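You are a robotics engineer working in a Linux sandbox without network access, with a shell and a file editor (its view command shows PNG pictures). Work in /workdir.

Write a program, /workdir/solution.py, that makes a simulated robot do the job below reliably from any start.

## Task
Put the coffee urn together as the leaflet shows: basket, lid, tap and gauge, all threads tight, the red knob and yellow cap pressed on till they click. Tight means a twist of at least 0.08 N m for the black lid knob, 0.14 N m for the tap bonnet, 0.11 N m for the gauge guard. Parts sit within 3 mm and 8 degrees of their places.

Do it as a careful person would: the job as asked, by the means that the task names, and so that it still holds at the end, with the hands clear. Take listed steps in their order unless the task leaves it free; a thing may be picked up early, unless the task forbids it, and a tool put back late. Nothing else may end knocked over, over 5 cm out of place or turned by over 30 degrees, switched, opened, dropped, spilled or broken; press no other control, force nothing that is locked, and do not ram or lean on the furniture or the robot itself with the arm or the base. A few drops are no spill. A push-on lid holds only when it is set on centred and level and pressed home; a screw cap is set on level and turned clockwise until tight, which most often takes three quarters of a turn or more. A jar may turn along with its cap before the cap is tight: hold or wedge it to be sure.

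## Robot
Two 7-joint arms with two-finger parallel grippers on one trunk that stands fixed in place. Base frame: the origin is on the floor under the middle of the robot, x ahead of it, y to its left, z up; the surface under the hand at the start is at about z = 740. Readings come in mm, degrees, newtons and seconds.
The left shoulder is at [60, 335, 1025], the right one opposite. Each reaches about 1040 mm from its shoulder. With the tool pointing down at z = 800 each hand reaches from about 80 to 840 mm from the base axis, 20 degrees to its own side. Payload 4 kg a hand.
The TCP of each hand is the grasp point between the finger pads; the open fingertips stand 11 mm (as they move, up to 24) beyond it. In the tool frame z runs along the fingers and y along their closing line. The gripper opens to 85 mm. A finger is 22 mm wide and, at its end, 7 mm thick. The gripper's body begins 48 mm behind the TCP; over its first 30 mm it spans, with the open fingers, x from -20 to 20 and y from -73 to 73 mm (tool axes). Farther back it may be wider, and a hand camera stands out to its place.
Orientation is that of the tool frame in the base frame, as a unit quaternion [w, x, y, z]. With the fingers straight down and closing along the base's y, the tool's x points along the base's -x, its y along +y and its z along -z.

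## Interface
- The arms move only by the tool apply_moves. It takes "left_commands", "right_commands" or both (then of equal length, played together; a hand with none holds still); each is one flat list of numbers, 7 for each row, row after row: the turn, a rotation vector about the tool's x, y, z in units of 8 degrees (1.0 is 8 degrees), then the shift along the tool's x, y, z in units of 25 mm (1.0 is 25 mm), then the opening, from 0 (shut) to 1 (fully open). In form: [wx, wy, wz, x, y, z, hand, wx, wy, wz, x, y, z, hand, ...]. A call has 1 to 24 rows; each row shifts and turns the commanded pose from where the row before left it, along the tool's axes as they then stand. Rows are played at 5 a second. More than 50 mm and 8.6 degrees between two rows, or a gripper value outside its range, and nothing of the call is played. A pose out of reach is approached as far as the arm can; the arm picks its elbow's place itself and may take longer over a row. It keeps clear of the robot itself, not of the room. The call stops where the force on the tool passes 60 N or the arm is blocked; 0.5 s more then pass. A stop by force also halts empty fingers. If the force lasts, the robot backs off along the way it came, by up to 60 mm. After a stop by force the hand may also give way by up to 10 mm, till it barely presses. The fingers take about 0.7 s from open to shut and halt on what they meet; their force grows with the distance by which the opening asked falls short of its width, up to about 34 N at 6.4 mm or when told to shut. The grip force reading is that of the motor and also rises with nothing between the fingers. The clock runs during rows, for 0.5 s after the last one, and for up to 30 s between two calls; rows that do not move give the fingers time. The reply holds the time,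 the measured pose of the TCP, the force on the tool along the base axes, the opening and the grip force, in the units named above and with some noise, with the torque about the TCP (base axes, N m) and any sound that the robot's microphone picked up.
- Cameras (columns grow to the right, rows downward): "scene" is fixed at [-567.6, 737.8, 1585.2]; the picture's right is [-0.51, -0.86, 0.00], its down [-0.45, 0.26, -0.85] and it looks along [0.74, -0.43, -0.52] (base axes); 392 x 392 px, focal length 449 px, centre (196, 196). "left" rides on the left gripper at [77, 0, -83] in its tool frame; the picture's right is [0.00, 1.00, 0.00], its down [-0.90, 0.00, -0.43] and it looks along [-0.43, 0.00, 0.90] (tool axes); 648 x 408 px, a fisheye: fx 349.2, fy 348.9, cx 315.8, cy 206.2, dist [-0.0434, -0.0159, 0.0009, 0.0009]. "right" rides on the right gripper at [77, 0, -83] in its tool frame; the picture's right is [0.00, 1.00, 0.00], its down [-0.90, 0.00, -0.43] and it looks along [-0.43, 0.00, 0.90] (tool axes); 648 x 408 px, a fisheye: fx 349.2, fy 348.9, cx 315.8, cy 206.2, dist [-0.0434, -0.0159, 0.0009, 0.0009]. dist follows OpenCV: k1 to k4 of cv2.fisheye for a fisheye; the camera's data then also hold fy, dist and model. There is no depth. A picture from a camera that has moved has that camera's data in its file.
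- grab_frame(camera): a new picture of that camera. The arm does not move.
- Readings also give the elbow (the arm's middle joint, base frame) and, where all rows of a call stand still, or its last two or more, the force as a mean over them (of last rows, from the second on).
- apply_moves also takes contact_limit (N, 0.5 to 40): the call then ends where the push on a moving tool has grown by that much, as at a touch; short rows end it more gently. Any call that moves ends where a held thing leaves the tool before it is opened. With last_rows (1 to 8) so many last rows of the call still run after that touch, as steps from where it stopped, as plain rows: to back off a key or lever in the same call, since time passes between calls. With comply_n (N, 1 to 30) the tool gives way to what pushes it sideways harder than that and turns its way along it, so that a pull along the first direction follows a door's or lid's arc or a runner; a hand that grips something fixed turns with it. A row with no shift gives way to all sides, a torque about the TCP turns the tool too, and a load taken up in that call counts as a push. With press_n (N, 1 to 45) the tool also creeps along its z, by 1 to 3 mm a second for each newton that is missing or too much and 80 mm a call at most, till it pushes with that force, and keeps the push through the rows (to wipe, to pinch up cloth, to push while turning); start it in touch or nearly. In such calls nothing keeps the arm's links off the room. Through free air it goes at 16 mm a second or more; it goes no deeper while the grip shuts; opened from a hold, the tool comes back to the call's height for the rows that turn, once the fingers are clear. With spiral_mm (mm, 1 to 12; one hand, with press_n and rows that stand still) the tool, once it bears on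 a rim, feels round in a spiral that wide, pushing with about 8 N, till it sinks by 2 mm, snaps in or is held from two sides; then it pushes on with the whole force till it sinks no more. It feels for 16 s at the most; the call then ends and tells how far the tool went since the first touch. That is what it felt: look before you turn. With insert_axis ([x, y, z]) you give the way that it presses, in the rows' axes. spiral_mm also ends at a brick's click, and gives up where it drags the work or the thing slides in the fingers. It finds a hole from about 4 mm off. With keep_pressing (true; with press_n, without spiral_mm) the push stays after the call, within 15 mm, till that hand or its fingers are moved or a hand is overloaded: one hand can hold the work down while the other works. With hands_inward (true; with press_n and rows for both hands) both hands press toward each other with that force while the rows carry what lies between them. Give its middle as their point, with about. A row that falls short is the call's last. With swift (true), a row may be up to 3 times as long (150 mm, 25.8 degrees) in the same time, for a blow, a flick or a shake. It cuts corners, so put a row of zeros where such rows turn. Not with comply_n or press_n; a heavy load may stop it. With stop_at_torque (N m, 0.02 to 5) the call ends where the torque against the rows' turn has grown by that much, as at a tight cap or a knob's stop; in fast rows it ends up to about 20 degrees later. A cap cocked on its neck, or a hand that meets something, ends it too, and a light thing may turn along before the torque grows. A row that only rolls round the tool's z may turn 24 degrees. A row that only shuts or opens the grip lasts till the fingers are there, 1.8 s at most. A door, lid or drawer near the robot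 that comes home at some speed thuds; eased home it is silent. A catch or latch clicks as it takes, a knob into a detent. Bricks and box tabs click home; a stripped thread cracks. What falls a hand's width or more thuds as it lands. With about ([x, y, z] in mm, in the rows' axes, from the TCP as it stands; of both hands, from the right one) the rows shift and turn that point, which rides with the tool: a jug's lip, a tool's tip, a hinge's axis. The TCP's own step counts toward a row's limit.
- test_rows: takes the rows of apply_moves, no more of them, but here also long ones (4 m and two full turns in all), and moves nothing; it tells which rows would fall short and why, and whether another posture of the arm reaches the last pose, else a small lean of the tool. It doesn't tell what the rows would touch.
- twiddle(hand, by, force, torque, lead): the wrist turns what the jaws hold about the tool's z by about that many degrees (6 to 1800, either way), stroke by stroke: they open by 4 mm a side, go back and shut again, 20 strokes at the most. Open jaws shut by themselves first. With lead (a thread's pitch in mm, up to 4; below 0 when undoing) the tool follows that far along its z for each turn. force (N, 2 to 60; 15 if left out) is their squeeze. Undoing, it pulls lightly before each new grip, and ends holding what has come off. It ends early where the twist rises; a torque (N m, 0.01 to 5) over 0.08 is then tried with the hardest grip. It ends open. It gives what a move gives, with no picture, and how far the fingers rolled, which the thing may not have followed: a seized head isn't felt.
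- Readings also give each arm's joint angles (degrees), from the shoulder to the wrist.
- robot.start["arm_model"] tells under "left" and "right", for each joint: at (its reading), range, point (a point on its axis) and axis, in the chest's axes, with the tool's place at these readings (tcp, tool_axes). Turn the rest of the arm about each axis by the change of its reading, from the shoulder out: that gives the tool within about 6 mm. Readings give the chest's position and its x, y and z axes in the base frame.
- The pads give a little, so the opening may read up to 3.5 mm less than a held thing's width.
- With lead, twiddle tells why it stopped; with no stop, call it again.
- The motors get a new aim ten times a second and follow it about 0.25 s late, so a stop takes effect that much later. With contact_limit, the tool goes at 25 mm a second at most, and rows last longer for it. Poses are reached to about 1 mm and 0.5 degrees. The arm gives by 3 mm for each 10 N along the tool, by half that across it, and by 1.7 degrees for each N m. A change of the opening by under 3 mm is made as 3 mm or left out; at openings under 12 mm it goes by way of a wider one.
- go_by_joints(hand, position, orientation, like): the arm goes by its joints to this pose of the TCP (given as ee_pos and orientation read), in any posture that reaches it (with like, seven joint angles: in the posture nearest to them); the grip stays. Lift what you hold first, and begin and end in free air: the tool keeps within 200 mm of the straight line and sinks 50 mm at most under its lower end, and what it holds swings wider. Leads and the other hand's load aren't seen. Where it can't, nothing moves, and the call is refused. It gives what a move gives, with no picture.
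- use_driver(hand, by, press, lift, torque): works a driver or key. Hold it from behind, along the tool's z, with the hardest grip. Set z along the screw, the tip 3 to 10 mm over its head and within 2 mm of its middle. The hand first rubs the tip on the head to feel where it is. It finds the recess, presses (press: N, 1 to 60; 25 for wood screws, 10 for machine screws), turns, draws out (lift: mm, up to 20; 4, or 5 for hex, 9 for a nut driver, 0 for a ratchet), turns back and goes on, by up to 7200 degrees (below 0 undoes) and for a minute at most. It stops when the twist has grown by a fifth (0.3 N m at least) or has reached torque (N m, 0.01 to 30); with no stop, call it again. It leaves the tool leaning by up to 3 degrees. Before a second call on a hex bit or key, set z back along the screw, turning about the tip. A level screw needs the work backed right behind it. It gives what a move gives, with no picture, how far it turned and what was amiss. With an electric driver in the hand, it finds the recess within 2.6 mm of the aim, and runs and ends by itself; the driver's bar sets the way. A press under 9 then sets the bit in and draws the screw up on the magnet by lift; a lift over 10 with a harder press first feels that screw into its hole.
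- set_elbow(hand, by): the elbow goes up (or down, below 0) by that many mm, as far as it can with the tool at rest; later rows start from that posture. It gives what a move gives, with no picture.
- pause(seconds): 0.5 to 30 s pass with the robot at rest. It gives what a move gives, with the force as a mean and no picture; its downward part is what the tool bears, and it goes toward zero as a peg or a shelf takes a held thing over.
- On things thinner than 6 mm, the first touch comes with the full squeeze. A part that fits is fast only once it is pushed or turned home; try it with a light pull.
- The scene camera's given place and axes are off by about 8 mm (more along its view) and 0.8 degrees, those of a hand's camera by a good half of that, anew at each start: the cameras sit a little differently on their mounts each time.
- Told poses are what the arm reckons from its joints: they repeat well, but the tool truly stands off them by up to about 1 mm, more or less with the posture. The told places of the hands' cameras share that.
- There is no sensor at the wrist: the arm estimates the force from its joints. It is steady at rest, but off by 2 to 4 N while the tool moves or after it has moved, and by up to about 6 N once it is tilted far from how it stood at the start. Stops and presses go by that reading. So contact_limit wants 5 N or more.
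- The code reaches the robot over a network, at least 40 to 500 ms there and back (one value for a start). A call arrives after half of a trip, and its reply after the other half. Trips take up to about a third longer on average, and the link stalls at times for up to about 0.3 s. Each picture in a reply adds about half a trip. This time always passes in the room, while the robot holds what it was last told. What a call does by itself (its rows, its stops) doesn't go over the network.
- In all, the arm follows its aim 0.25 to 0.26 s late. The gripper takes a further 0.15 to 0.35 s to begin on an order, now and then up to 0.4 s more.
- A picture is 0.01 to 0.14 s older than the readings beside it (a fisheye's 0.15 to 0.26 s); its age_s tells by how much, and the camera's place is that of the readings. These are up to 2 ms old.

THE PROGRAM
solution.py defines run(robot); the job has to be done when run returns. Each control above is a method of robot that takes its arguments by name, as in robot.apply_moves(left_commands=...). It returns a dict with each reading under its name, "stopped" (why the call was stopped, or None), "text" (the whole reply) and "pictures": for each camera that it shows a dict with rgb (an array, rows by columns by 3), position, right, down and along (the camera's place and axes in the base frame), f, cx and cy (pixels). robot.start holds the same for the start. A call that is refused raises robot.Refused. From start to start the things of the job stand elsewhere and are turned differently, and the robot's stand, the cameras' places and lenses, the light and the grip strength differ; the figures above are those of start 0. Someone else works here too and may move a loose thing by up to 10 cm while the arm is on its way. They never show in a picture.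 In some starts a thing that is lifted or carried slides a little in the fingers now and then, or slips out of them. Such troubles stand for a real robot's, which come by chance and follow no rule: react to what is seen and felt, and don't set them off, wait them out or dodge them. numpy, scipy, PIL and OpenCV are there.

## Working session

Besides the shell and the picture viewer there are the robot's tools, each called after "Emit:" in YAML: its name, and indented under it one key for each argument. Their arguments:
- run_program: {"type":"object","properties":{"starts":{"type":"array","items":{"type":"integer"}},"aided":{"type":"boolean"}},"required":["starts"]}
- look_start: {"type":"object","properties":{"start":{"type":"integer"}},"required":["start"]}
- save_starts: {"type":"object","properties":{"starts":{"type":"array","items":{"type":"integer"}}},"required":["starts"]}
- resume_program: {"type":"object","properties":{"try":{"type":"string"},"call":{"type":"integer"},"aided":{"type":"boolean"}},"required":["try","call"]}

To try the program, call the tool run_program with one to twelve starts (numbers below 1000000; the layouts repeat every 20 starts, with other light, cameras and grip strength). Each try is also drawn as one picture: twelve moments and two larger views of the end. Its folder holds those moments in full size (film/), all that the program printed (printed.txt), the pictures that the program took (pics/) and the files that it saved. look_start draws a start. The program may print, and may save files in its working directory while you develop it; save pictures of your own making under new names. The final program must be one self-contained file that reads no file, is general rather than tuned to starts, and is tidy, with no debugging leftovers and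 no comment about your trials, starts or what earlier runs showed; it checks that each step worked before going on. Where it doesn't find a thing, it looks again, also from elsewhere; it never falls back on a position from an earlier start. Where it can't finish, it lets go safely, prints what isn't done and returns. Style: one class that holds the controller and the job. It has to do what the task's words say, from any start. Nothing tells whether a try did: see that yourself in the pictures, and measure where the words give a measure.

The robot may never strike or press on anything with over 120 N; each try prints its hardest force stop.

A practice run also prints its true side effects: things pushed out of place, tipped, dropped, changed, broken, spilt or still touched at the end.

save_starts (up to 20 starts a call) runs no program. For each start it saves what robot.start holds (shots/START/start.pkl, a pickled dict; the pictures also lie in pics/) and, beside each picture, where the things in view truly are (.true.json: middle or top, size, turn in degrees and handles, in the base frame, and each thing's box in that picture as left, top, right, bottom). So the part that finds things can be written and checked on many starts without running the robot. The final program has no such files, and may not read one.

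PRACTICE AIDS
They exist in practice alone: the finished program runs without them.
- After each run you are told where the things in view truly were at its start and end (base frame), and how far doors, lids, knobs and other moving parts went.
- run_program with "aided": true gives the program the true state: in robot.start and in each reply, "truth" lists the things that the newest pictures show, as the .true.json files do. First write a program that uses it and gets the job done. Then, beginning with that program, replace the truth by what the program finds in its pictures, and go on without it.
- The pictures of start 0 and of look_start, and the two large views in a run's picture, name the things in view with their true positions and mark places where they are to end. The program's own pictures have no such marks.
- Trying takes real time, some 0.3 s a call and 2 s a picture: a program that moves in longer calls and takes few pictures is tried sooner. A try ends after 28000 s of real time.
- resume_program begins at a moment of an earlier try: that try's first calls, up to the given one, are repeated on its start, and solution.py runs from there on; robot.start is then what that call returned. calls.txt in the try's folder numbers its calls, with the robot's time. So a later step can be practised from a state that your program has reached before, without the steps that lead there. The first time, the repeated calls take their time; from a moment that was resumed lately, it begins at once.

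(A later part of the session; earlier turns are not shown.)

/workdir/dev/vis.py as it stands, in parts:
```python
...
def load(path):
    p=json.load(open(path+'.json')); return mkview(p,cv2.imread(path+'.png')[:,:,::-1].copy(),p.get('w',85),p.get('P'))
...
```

```bash
cd /workdir && cat b.sh && cat src/p0_head.py src/p1_arm.py && cat dev/hook.py
```

```text
#!/bin/bash
cd /workdir; cat src/p*.py > sol.py
if [ -n "$1" ]; then cat sol.py dev/hook.py dev/$1.py > solution.py; else cp sol.py solution.py; fi
python3 -m py_compile solution.py
"""Assembles the coffee urn as its leaflet shows.

Lengths are in mm, angles in degrees, forces in N. A heading is the direction, in the base frame, in
which a tool's x axis (the side of its camera) points.
"""
from types import SimpleNamespace

import cv2
import numpy as np
from scipy import ndimage
from scipy.optimize import least_squares
from scipy.spatial.transform import Rotation

HANDS = ("left", "right")
UP = np.array([0.0, 0.0, 1.0])
TABLE = 740.0
TRAY = 745.0

SHOULDER = {"left": np.array([60.0, 335.0, 1025.0]), "right": np.array([60.0, -335.0, 1025.0])}
UPPER_ARM, FOREARM, WRIST = 420.8, 314.4, 309.5
SIDE = {"left": 1.0, "right": -1.0}
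FULL_OPENING = 85.0

CAMERA_PLACE = np.array([76.8, 0.0, -82.5])
CAMERA_AXES = np.array([[0.0, -0.90259, -0.43051], [1.0, 0.0, 0.0], [0.0, -0.43051, 0.90259]])


def vec(*values):
    return np.array(values, float)


def unit(v):
    return v / (np.linalg.norm(v, axis=-1, keepdims=True) + 1e-12)


def toward(angle):
    return vec(np.cos(np.radians(angle)), np.sin(np.radians(angle)), 0.0)


def bearing(v):
    return float(np.degrees(np.arctan2(v[1], v[0])))


def wrap(angle, period=360.0):
    return (angle + period / 2) % period - period / 2


def at_height(point, z):
    return vec(point[0], point[1], z)


def apart(a, b):
    return float(np.hypot(a[0] - b[0], a[1] - b[1]))


def turned(rotvec):
    return Rotation.from_rotvec(rotvec, degrees=True).as_matrix()


def rotvec_of(matrix):
    return Rotation.from_matrix(matrix).as_rotvec(degrees=True)


def swing(a, b):
    """The shortest rotation that takes direction a to direction b, as a rotation vector."""
    axis = np.cross(a, b)
    return unit(axis) * np.degrees(np.arctan2(np.linalg.norm(axis), np.dot(a, b)))


def facing(heading, pitch=0.0):
    """Tool axes with the fingers down, pitched away from the camera's side."""
    x = toward(heading)
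    return np.column_stack([x, np.cross(-UP, x), -UP]) @ turned([0.0, -pitch, 0.0])


def fingertip(opening):
    """How far the fingertips stand beyond the TCP."""
    return float(np.sqrt(57.5 ** 2 - (opening / 2 - 5.7) ** 2) - 33.4)


class UrnAssembly:
    """The controller and the job."""

    def __init__(self, robot):
        self.robot = robot
        self.state = dict(robot.start)
        self.opening = {hand: FULL_OPENING for hand in HANDS}
        self.mount = {hand: np.zeros(6) for hand in HANDS}

    # ---------------------------------------------------------------- arms

    def call(self, control, **arguments):
        reply = getattr(self.robot, control)(**arguments)
        self.state.update(reply)
        return reply

    def place(self, hand):
        return np.array(self.state[hand + "_ee_pos"], float)

    def axes(self, hand):
        w, x, y, z = self.state[hand + "_orientation"]
        return Rotation.from_quat([x, y, z, w]).as_matrix()

    def force(self, hand):
        return np.array(self.state[hand + "_force"], float)

    def width(self, hand):
        return float(self.state[hand + "_gripper_width"])

    @staticmethod
    def posture(hand, place, axes):
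        """Shoulder-to-wrist distance and the last two joints' angles at a pose, with the elbow up."""
        reach = place - WRIST * axes[:, 2] - SHOULDER[hand]
        span = np.linalg.norm(reach)
        along, d = reach / span, min(span, UPPER_ARM + FOREARM - 1)
        a = (d * d + UPPER_ARM ** 2 - FOREARM ** 2) / (2 * d)
        high = vec(0.0, 0.2 * SIDE[hand], 1.0)
        elbow = a * along + np.sqrt(max(UPPER_ARM ** 2 - a * a, 0.0)) * unit(high - (high @ along) * along)
        forearm = unit(reach - elbow) @ axes
        bend = np.degrees(np.arccos(np.clip(forearm[2], -1, 1)))
        return span, bend, -SIDE[hand] * bearing(forearm)

    def ease(self, hand, place, axes):
        """How far a pose is from the arm's limits; below zero it is not to be asked for."""
        span, bend, roll = self.posture(hand, place, axes)
        return min(726 - span, span - 275, 2 * (112 - bend), 2 * (bend - 12), 150 - abs(roll))

    def line(self, hand, start, goal, step, turn=8.0):
        """Poses on the straight way to a goal, rolling round the side that the wrist allows."""
        ends = []
        for _, axes in (start, goal):
            lean = swing(-UP, axes[:, 2])
            ends.append((lean, bearing(turned(-lean) @ axes[:, 0])))
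        (lean0, heading0), (lean1, heading1) = ends
        roll = wrap(heading1 - heading0)
        if abs(roll) > 20:
            now = self.posture(hand, *start)[2]
            if np.linalg.norm(start[0] - self.place(hand)) < 2 or abs(now) > 150:
                now += 360 * round((self.state[hand + "_joint angles"][6] - now) / 360)
            allowed = -SIDE[hand] * (self.posture(hand, *goal)[2] - now)
            roll += 360 * round((allowed - roll) / 360)
        count = int(np.ceil(max(np.linalg.norm(goal[0] - start[0]) / step,
                                (abs(roll) + np.linalg.norm(lean1 - lean0)) / turn, 1)))
        return [(start[0] + t * (goal[0] - start[0]),
                 turned(lean0 + t * (lean1 - lean0)) @ facing(heading0 + t * roll))
                for t in np.arange(1, count + 1) / count]

    def follow(self, paths, wait=0, **options):
        """Plays lists of poses, one for each hand named; returns why it stopped, or None."""
        rows = {}
        for hand, poses in paths.items():
            place, axes = self.place(hand), self.axes(hand)
            rows[hand] = []
            for p, r in list(poses) + [poses[-1]] * wait:
                rows[hand].append([*rotvec_of(axes.T @ r) / 8, *(axes.T @ (p - place)) / 25,
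                                   self.opening[hand] / FULL_OPENING])
                place, axes = p, r
        for first in range(0, len(rows[hand]), 24):
            commands = {h + "_commands": np.ravel(r[first:first + 24]).tolist() for h, r in rows.items()}
            if self.call("apply_moves", **commands, **options)["stopped"]:
                return self.state["stopped"]
        return None

    def move(self, hand, place=None, axes=None, opening=None, step=35.0, wait=0, **options):
        start = self.place(hand), self.axes(hand)
        if opening is not None:
            self.opening[hand] = float(np.clip(opening, 0, FULL_OPENING))
        goal = start[0] if place is None else place, start[1] if axes is None else axes
        return self.follow({hand: self.line(hand, start, goal, step)}, wait, **options)

    def set_jaws(self, hand, opening):
        self.move(hand, opening=opening, wait=2)
        return self.width(hand)

    def home(self, hand):
        """Takes an arm, by its joints, to an elbow-up posture over its own side of the table."""
        place, axes = vec(420, 290 * SIDE[hand], 1110), facing(-120 * SIDE[hand])
        x, y, z, w = Rotation.from_matrix(axes).as_quat()
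        self.call("go_by_joints", hand=hand, position=place.tolist(), orientation=[w, x, y, z],
                  like=[5, 8, 0, 88, 0, 84, 112])



import json
np.set_printoptions(precision=2,suppress=True,linewidth=170)
def st(j,h,tag=''):
    l=j.state; R=j.axes(h)
    print(tag,'t=%.1f'%l['t'],h[0],j.place(h),'hd %.1f'%bearing(R[:,0]),'lean',swing(-UP,R[:,2])[:2],'F',j.force(h),'Tz',l[h+'_torque'][2],'w',l[h+'_gripper_width'],l[h+'_finger_force'],(l.get('stopped') or '')[:110],l.get('sound') or '')
def jt(j,h): print('   joints',j.state[h+'_joint angles'],'elbow',j.state[h+'_elbow'],np.array(j.posture(h,j.place(h),j.axes(h))))
def save(j,h,name):
    p=j.call('grab_frame',camera=h)['pictures'][h]
    cv2.imwrite(name+'.png',p['rgb'][:,:,::-1])
    json.dump({**{k:(v.tolist() if hasattr(v,'tolist') else v) for k,v in p.items() if k!='rgb'},'P':j.place(h).tolist(),'w':j.width(h),'hand':h,'fix':j.mount[h].tolist()},open(name+'.json','w'))
def truth(j,n):
    for t in j.state.get('truth') or []:
        if t['name']==n: return t
def pad(): print('.'*1500+'\n',end='')
```

```bash
cd /workdir && cat dev/e5.py && cat dev/vis.py && cat dev/ba.py && cat mont.py && ls runs runs/*
```

```text
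def bout(j,c0,c1,turn):
    a0=90-turn/2
    def pose(h,c,a,z):
        return at_height(c+74*SIDE[h]*toward(a),z),facing(a-90)
    for h in HANDS:
        p,R=pose(h,c0,a0,1010); j.move(h,p+vec(0,40*SIDE[h],0),R,opening=26); st(j,h); jt(j,h)
    print(j.follow({h:[pose(h,c0,a0,z) for z in(1010,990,970,957)] for h in HANDS},2))
    for h in HANDS: st(j,h,'down');jt(j,h); j.opening[h]=0
    j.follow({h:[(j.place(h),j.axes(h))] for h in HANDS},4)
    for h in HANDS: st(j,h,'shut')
    d={h:j.place(h)-pose(h,c0,a0,957)[0] for h in HANDS}
    j.follow({h:[(pose(h,c0,a0,z)[0]+d[h],pose(h,c0,a0,z)[1]) for z in(961,965,969,973)] for h in HANDS},2)
    for h in HANDS: st(j,h,'lift')
    save(j,'right','b0'); print(truth(j,'coffee urn body'))
    d={h:j.place(h)-pose(h,c0,a0,973)[0] for h in HANDS}
    j.follow({h:[(lambda q:(q[0]+d[h],q[1]))(pose(h,c0+(c1-c0)*t,a0+turn*t,973)) for t in np.arange(1,21)/20] for h in HANDS},2)
    for h in HANDS: st(j,h,'moved');jt(j,h)
    save(j,'right','b1'); print(truth(j,'coffee urn body'))
    j.follow({h:[(j.place(h)-UP*z,j.axes(h)) for z in(4,8,11,14,16)] for h in HANDS},2)
    for h in HANDS: st(j,h,'set'); j.opening[h]=26
    j.follow({h:[(j.place(h),j.axes(h))]*4+[(j.place(h)+UP*z,j.axes(h)) for z in(25,50)]+[(j.place(h)+vec(0,40*SIDE[h],50),j.axes(h))] for h in HANDS})
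    save(j,'right','b2'); print(truth(j,'coffee urn body'))
def run(robot):
    j=UrnAssembly(robot)
    for h in HANDS: j.home(h); st(j,h,'home'); jt(j,h)
    t=truth(j,'coffee urn body') or [t for t in robot.start['truth'] if t['name']=='coffee urn body'][0]
    c0=vec(*t['centre'])-35*toward(t['yaw']-90)
    c1=vec(520,-20,0)
    bout(j,c0,c1,-60)
    bout(j,c1,c1,90)
    pad()
import numpy as np, cv2, json, sys
from types import SimpleNamespace as NS
from scipy.optimize import least_squares
from scipy.ndimage import map_coordinates
from lib import *
TILT=np.radians(25.5)
MOUNT_R=A([[0,-np.cos(TILT),-np.sin(TILT)],[1,0,0],[0,-np.sin(TILT),np.cos(TILT)]]); MOUNT_P=A(76.8,0,-82.5)
def mkview(p,rgb,w=85,P=None):
    C=np.c_[p['right'],p['down'],p['along']]; u,_,vt=np.linalg.svd(C); C=u@vt
    R=C@MOUNT_R.T; Pc=A(p['position'])-R@MOUNT_P
    v=NS(rgb=rgb,R=R,P=Pc if P is None else (Pc+A(P))/2,f=A(p['f'],p['fy']),c=A(p['cx'],p['cy'])-.5,k=A(p['dist']),w=w,fix=np.zeros(6))
    v.img=cv2.GaussianBlur(rgb.astype(np.float32),(0,0),.7)
    return v
def load(path):
    p=json.load(open(path+'.json')); return mkview(p,cv2.imread(path+'.png')[:,:,::-1].copy(),p.get('w',85),p.get('P'))
def campose(v,fix=None):
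    fix=v.fix if fix is None else fix
    return v.P+v.R@(MOUNT_P+fix[:3]), v.R@Rot.from_rotvec(fix[3:],degrees=True).as_matrix()@MOUNT_R
def proj(v,X,fix=None):
    o,C=campose(v,fix); q=(X-o)@C
    r=np.hypot(q[...,0],q[...,1])+1e-9; t=np.arctan2(r,q[...,2]); t2=t*t
    d=t*(1+t2*(v.k[0]+t2*(v.k[1]+t2*(v.k[2]+t2*v.k[3]))))
    return q[...,:2]*(d/r)[...,None]*v.f+v.c
def ray(v,uv):
    m=(A(uv)-v.c)/v.f; d=np.linalg.norm(m,axis=-1)+1e-9; t=d.copy()
    for _ in range(8):
        t2=t*t; t=d/(1+t2*(v.k[0]+t2*(v.k[1]+t2*(v.k[2]+t2*v.k[3]))))
    q=np.concatenate([m*(np.sin(t)/d)[...,None],np.cos(t)[...,None]],-1)
    return q@campose(v)[1].T
def onz(v,uv,z):
    o=campose(v)[0]; d=ray(v,uv); return o+d*((z-o[2])/d[...,2])[...,None]
def tip(w): return np.sqrt(57.5**2-(w/2-5.7)**2)-33.4
def handmask(v,grow=3):
    m=np.zeros(v.rgb.shape[:2],np.uint8); t=tip(v.w); a=v.w/2
    for s in(-1,1):
        for pts in ([(x,a+y,t+z) for x in(-11,11) for y,z in((0,0),(8,0),(15,-10),(0,-38),(17,-38))],
                    [(x,a+y,t+z) for x in(-14,14) for y,z in((2,-36),(17,-33),(2,-55),(32,-44),(34,-58))],
                    [(x,y,z) for x in(-20,20) for y,z in((a+2,t-46),(a+15,t-44),(6,-70),(20,-80))],
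                    [(x,y,z) for x in(-14,14) for y,z in((a+22,t-47),(a+33,t-47),(72,-75),(30,-80))]):
            pts=A(pts)*[1,s,1]; pts=np.concatenate([pts,(pts[:,None]+pts[None]).reshape(-1,3)/2])
            cv2.fillConvexPoly(m,cv2.convexHull(proj(v,v.P+pts@v.R.T).round().astype(np.int32)),1)
    return cv2.dilate(m,np.ones((2*grow+1,)*2,np.uint8))>0
def ring(c,r,n=60):
    a=np.arange(n)*2*np.pi/n; d=np.c_[np.cos(a),np.sin(a),0*a]
    return A(c)+r*d, np.c_[-d[:,1],d[:,0],0*a], d
def edges(v,X,T,D,reach,pol=0):
    """edge points near the model points X (tangent T, outward D)"""
    uv=proj(v,X); t=proj(v,X+.3*T)-uv; n=np.c_[t[:,1],-t[:,0]]; n/=np.linalg.norm(n,axis=1)[:,None]+1e-9
    n*=np.sign(((proj(v,X+.3*D)-uv)*n).sum(1))[:,None]
    s=np.arange(-reach-1,reach+1.01,.5); q=(uv[:,None]+s[None,:,None]*n[:,None]).astype(np.float32)
    pr=cv2.remap(v.img,q[...,0],q[...,1],cv2.INTER_LINEAR)
    g=pr[:,2:]-pr[:,:-2]; G=np.linalg.norm(g,axis=2)
    if pol: G=G*(g.sum(2)*pol>0)
    W=G*np.exp(-.5*(s[1:-1]/(reach*.9))**2)
    i=W[:,1:-1].argmax(1)+1; k=np.arange(len(X)); a,b,c=G[k,i-1],G[k,i],G[k,i+1]
    off=s[1:-1][i]+.5*np.clip((a-c)/(2*(a-2*b+c)-1e-6),-1,1)
    if not hasattr(v,'hand'): v.hand=handmask(v)
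    e=uv+off[:,None]*n; H,Wd=v.hand.shape
    ok=(e[:,0]>3)&(e[:,0]<Wd-4)&(e[:,1]>3)&(e[:,1]<H-4)&(b>=a)&(b>=c)&(b>6)
    ok&=~v.hand[np.clip(e[:,1],0,H-1).astype(int),np.clip(e[:,0],0,Wd-1).astype(int)]
    return e,n,ok,b
def draw(v,pts,sc=1,box=None,col=(255,0,255),im=None):
    x0,y0,x1,y1=box or (0,0,648,408)
    if im is None: im=cv2.resize(np.pad(v.rgb,((200,200),(200,200),(0,0)))[y0+200:y1+200,x0+200:x1+200],None,fx=sc,fy=sc,interpolation=cv2.INTER_CUBIC)
    for p in pts: cv2.circle(im,(int((p[0]-x0+.5)*sc*16-8),int((p[1]-y0+.5)*sc*16-8)),12,col,-1,cv2.LINE_AA,4)
    return im
def sheet(ims,cols,out):
    h=max(i.shape[0] for i in ims);w=max(i.shape[1] for i in ims); W=np.zeros((h*((len(ims)+cols-1)//cols),w*cols,3),np.uint8)
    for k,i in enumerate(ims): W[k//cols*h:k//cols*h+i.shape[0],k%cols*w:k%cols*w+i.shape[1]]=i
    cv2.imwrite(out,W[:,:,::-1])
from vis import *
import pickle
def ba(views,rings,fix0=np.zeros(6),free_fix=True,reaches=(10,6,3,2,2),zfix=None):
    # rings: name,[x,y,z,r],pol
    x=np.r_[fix0,np.concatenate([A(r[1]) for r in rings])]; x0=x.copy()
    for reach in reaches:
        obs=[]
        for vi,v in enumerate(views):
            v.fix=x[:6]; v.hand=handmask(v)
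            for j,r in enumerate(rings):
                p=x[6+4*j:10+4*j]; X,T,D=ring(p[:3],p[3]); e,n,ok,b=edges(v,X,T,D,reach,r[2])
                if len(r)>3: ok&=r[3]*((campose(v)[0]-X)*D).sum(1)>0
                if ok.sum()>10: obs.append((vi,j,D[ok],e[ok],n[ok]))
        def res(x,split=False):
            o=[((proj(views[vi],x[6+4*j:9+4*j]+x[9+4*j]*D,x[:6])-e)*n).sum(1) for vi,j,D,e,n in obs]
            if split: return o
            return np.concatenate(o+[(x[:6]-x0[:6])*(.02 if free_fix else 1e3),(x[6:]-x0[6:])*(.02 if reach<4 else .5),[(x[8]-zfix)*100] if zfix else []])
        x=least_squares(res,x,loss='soft_l1',f_scale=.3 if reach<4 else 1).x
    o=res(x,True)
    print('fix',x[:6])
    for j,r in enumerate(rings): print('%-14s'%r[0],x[6+4*j:10+4*j],' '.join('%.2f'%np.median(abs(e)) for e,ob in zip(o,obs) if ob[1]==j))
    for v in views: v.fix=x[:6]
    return x
if __name__=='__main__':
    VR=[load(f'../runs/005_start1/cal_right{i}') for i in range(9)]
    rr=[('spreader',[615,-276,747,61],-1),('red',[485,-366,773,11],0,-1),('bonnet',[490,-301,768,17.5],1,-1),('knob',[556,-458,771,16],1,-1)]
    x=ba(VR,rr[:1]); x=ba(VR,rr,x[:6],reaches=(5,3,2,2))
    ims=[]
    for v in VR:
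        im=draw(v,np.concatenate([proj(v,ring(x[6+4*j:9+4*j],x[9+4*j])[0]) for j in range(len(rr))])); im[cv2.Canny(v.hand.astype(np.uint8)*255,1,1)>0]=(0,255,255); ims.append(im)
    VL=[load(f'../runs/005_start1/cal_left{i}') for i in range(9)]
    rl=[('filter',[467,355,748,51],-1),('basket',[475,211,793,60],0),('lid',[650,322,752,78],0,-1)]
    y=ba(VL,rl[:1]); y=ba(VL,rl,y[:6],reaches=(5,3,2,2))
    for v in VL[4:7]:
        im=draw(v,np.concatenate([proj(v,ring(y[6+4*j:9+4*j],y[9+4*j])[0]) for j in range(len(rl))])); im[cv2.Canny(v.hand.astype(np.uint8)*255,1,1)>0]=(0,255,255); ims.append(im)
    sheet(ims[3:],3,'../tmp/a.png')
    pickle.dump({'right':x[:6],'left':y[:6]},open('fix1.pkl','wb'))
import sys
from PIL import Image, ImageDraw
# mont.py out cols scale [crop=x0,y0,x1,y1] [rot] files
out,cols,sc=sys.argv[1],int(sys.argv[2]),float(sys.argv[3]); fs=sys.argv[4:]; crop=None; rot=False
while fs[0].startswith('crop=') or fs[0]=='rot':
    if fs[0]=='rot': rot=True
    else: crop=tuple(map(int,fs[0][5:].split(',')))
    fs=fs[1:]
ims=[]
for f in fs:
    im=Image.open(f).convert('RGB')
    if crop: im=im.crop(crop)
    if rot: im=im.rotate(180)
    im=im.resize((int(im.width*sc),int(im.height*sc)),Image.LANCZOS)
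    ImageDraw.Draw(im).text((2,2),'/'.join(f.split('/')[-3:]).replace('pics/',''),fill=(255,0,255)); ims.append(im)
w=max(i.width for i in ims);h=max(i.height for i in ims)
W=Image.new('RGB',(w*cols,h*((len(ims)+cols-1)//cols)))
for i,im in enumerate(ims): W.paste(im,((i%cols)*w,(i//cols)*h))
W.save(out)
runs:
002_start1
003_start1
004_start1
005_start1
006_start1
007_start8

runs/002_start1:
pics

runs/003_start1:
calls.txt
film
film.png
pics
printed.txt
solution.py

runs/004_start1:
basket.json
basket.png
basket2.json
basket2.png
black_lid_knob_a.json
black_lid_knob_a.png
calls.txt
film
film.png
filter.json
filter.png
filter2.json
filter2.png
gauge_seal_a.json
gauge_seal_a.png
gauge_seal_s.json
gauge_seal_s.png
guard_a.json
guard_a.png
guard_s.json
guard_s.png
leaf0.json
leaf0.png
leaf1.json
leaf1.png
leaf2.json
leaf2.png
leaf3.json
leaf3.png
leaf4.json
leaf4.png
leaf5.json
leaf5.png
lid.json
lid.png
lid2.json
lid2.png
narrow_tap_spring_a.json
narrow_tap_spring_a.png
narrow_tap_spring_s.json
narrow_tap_spring_s.png
pics
printed.txt
pump_top.json
pump_top.png
pump_top2.json
pump_top2.png
red_tap_knob_a.json
red_tap_knob_a.png
seat_cup_a.json
seat_cup_a.png
seat_cup_s.json
seat_cup_s.png
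solution.py
tap_a.json
tap_a.png
tap_bonnet_a.json
tap_bonnet_a.png
tap_s.json
tap_s.png
tap_stem_a.json
tap_stem_a.png
tap_stem_s.json
tap_stem_s.png
urn.json
urn.png
water_spreader_a.json
water_spreader_a.png
wide_basket_spring_a.json
wide_basket_spring_a.png

runs/005_start1:
cal_left0.json
cal_left0.png
cal_left1.json
cal_left1.png
cal_left2.json
cal_left2.png
cal_left3.json
cal_left3.png
cal_left4.json
cal_left4.png
cal_left5.json
cal_left5.png
cal_left6.json
cal_left6.png
cal_left7.json
cal_left7.png
cal_left8.json
cal_left8.png
cal_right0.json
cal_right0.png
cal_right1.json
cal_right1.png
cal_right2.json
cal_right2.png
cal_right3.json
cal_right3.png
cal_right4.json
cal_right4.png
cal_right5.json
cal_right5.png
cal_right6.json
cal_right6.png
cal_right7.json
cal_right7.png
cal_right8.json
cal_right8.png
calls.txt
film
film.png
grip0.json
grip0.png
grip1.json
grip1.png
grip2.json
grip2.png
grip3.json
grip3.png
grip4.json
grip4.png
pics
printed.txt
solution.py
tap0.json
tap0.png
tap1.json
tap1.png
tap2.json
tap2.png
tap3.json
tap3.png
tap4.json
tap4.png
tap5.json
tap5.png
tap6.json
tap6.png
urn1.json
urn1.png
urn2.json
urn2.png

runs/006_start1:
calls.txt
film
film.png
pics
printed.txt
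rim0.json
rim0.png
rim1.json
rim1.png
rim2.json
rim2.png
rim3.json
rim3.png
rim4.json
rim4.png
solution.py

runs/007_start8:
b0.json
b0.png
b1.json
b1.png
b2.json
b2.png
calls.txt
film
film.png
pics
printed.txt
solution.py
```

```bash
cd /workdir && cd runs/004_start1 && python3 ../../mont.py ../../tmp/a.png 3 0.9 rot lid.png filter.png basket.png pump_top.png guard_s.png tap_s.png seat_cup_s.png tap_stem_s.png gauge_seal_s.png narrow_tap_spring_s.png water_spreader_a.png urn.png
```

```text
(no output)
```

View /workdir/tmp/a.png

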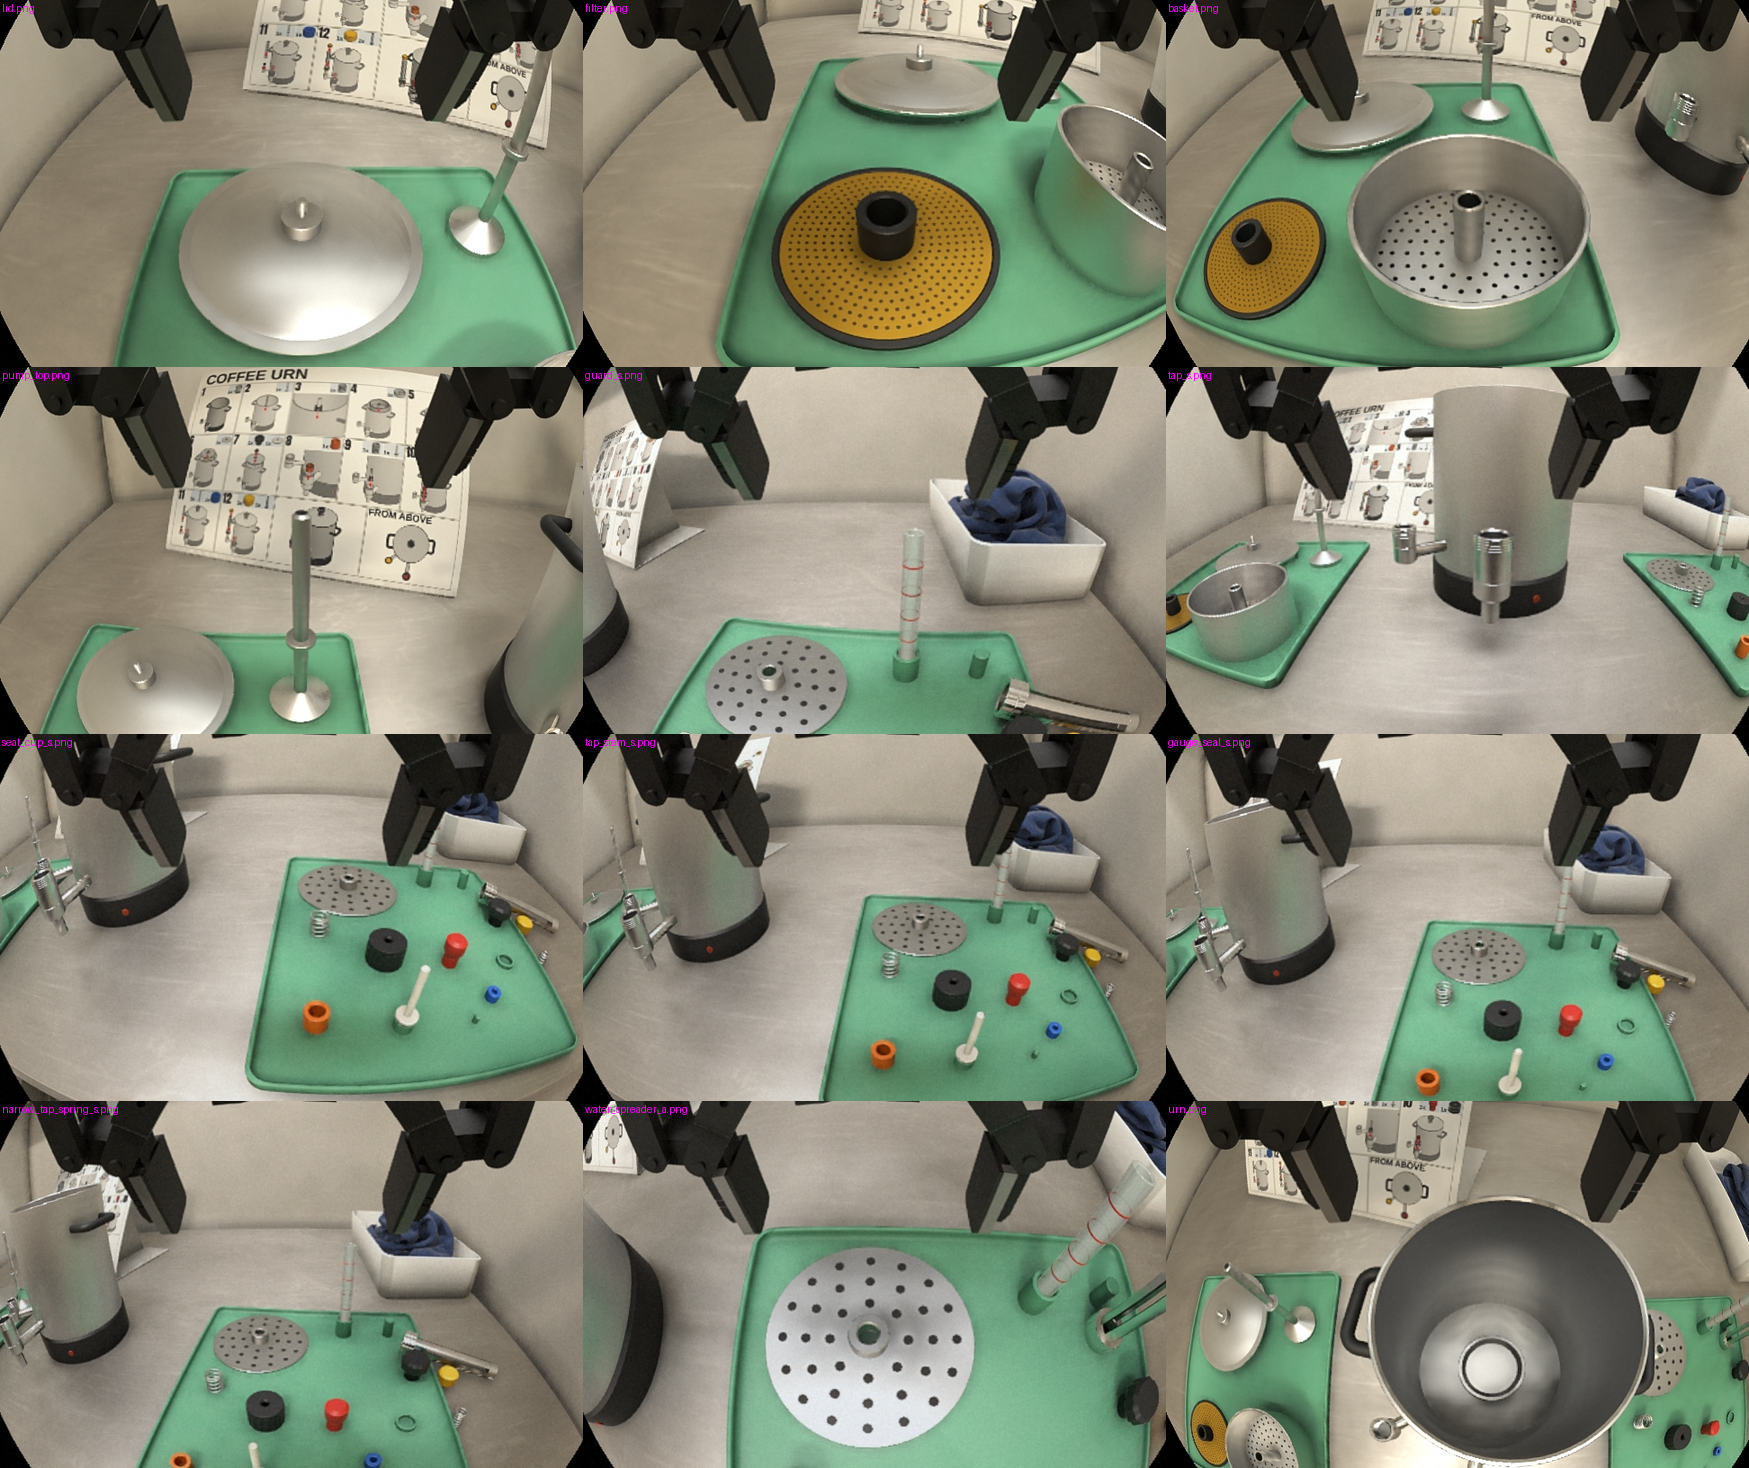

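```bash
cd /workdir/runs/004_start1 && python3 ../../mont.py ../../tmp/a.png 2 1.45 rot leaf1.png leaf2.png leaf3.png leaf4.png; cd /workdir; python3 - <<'E'
import json
for s in (1,):
    T={}
    for c in('scene','left','right'):
        for t in json.load(open(f'shots/{s}/pics/000_{c}.true.json'))['things']: T[t['name']]=t
    for t in T.values(): print({k:v for k,v in t.items() if k!='box'})
E
```

```text
{'name': 'coffee urn body', 'centre': [567.0, -45.0, 847.0], 'size': [217.0, 227.0, 215.0], 'yaw': -100.0, 'tilt': 0, 'foot_top_z': [740.0, 955.0]}
{'name': 'pump tube', 'centre': [655.0, 190.0, 827.0], 'size': [50.0, 50.0, 165.0], 'yaw': -89.0, 'tilt': 0, 'foot_top_z': [745.0, 910.0]}
{'name': 'wide basket spring', 'centre': [525.0, -241.0, 756.0], 'size': [19.0, 19.0, 22.0], 'yaw': -90.0, 'tilt': 0, 'foot_top_z': [745.0, 767.0]}
{'name': 'coffee basket', 'centre': [475.0, 211.0, 769.0], 'size': [120.0, 120.0, 48.0], 'yaw': -89.0, 'tilt': 0, 'foot_top_z': [745.0, 793.0]}
{'name': 'mesh filter', 'centre': [467.0, 355.0, 756.0], 'size': [108.0, 108.0, 22.0], 'yaw': -89.0, 'tilt': 0, 'foot_top_z': [745.0, 767.0]}
{'name': 'water spreader', 'centre': [615.0, -276.0, 753.0], 'size': [122.0, 122.0, 16.0], 'yaw': -90.0, 'tilt': 0, 'foot_top_z': [745.0, 761.0]}
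{'name': 'urn lid', 'centre': [650.0, 322.0, 766.0], 'size': [156.0, 156.0, 43.0], 'yaw': -13.0, 'tilt': 0, 'foot_top_z': [745.0, 788.0]}
{'name': 'seat cup', 'centre': [415.0, -241.0, 754.0], 'size': [19.0, 19.0, 18.0], 'yaw': -90.0, 'tilt': 0, 'foot_top_z': [745.0, 763.0]}
{'name': 'tap stem', 'centre': [415.0, -306.0, 776.0], 'size': [18.0, 18.0, 62.0], 'yaw': -90.0, 'tilt': 0, 'foot_top_z': [745.0, 807.0]}
{'name': 'narrow tap spring', 'centre': [459.0, -526.0, 750.0], 'size': [14.0, 14.0, 20.0], 'yaw': -123.0, 'tilt': 0, 'foot_top_z': [740.0, 760.0]}
{'name': 'gauge seal', 'centre': [439.0, -398.0, 749.0], 'size': [15.0, 15.0, 9.0], 'yaw': -156.0, 'tilt': 0, 'foot_top_z': [745.0, 754.0]}
{'name': 'gauge tube', 'centre': [640.0, -381.0, 807.0], 'size': [14.0, 14.0, 124.0], 'yaw': -90.0, 'tilt': 0, 'foot_top_z': [745.0, 869.0]}
{'name': 'black lid knob', 'centre': [556.0, -458.0, 759.0], 'size': [34.0, 34.0, 28.0], 'yaw': 20.0, 'tilt': 0, 'foot_top_z': [745.0, 773.0]}
{'name': 'tap bonnet', 'centre': [490.0, -301.0, 756.0], 'size': [36.0, 36.0, 23.0], 'yaw': -90.0, 'tilt': 0, 'foot_top_z': [745.0, 768.0]}
{'name': 'red tap knob', 'centre': [485.0, -366.0, 760.0], 'size': [22.0, 22.0, 31.0], 'yaw': -90.0, 'tilt': 0, 'foot_top_z': [745.0, 776.0]}
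{'name': 'gauge guard', 'centre': [613.0, -437.0, 810.0], 'size': [30.0, 30.0, 131.0], 'yaw': -172.0, 'tilt': 0, 'foot_top_z': [745.0, 876.0]}
```

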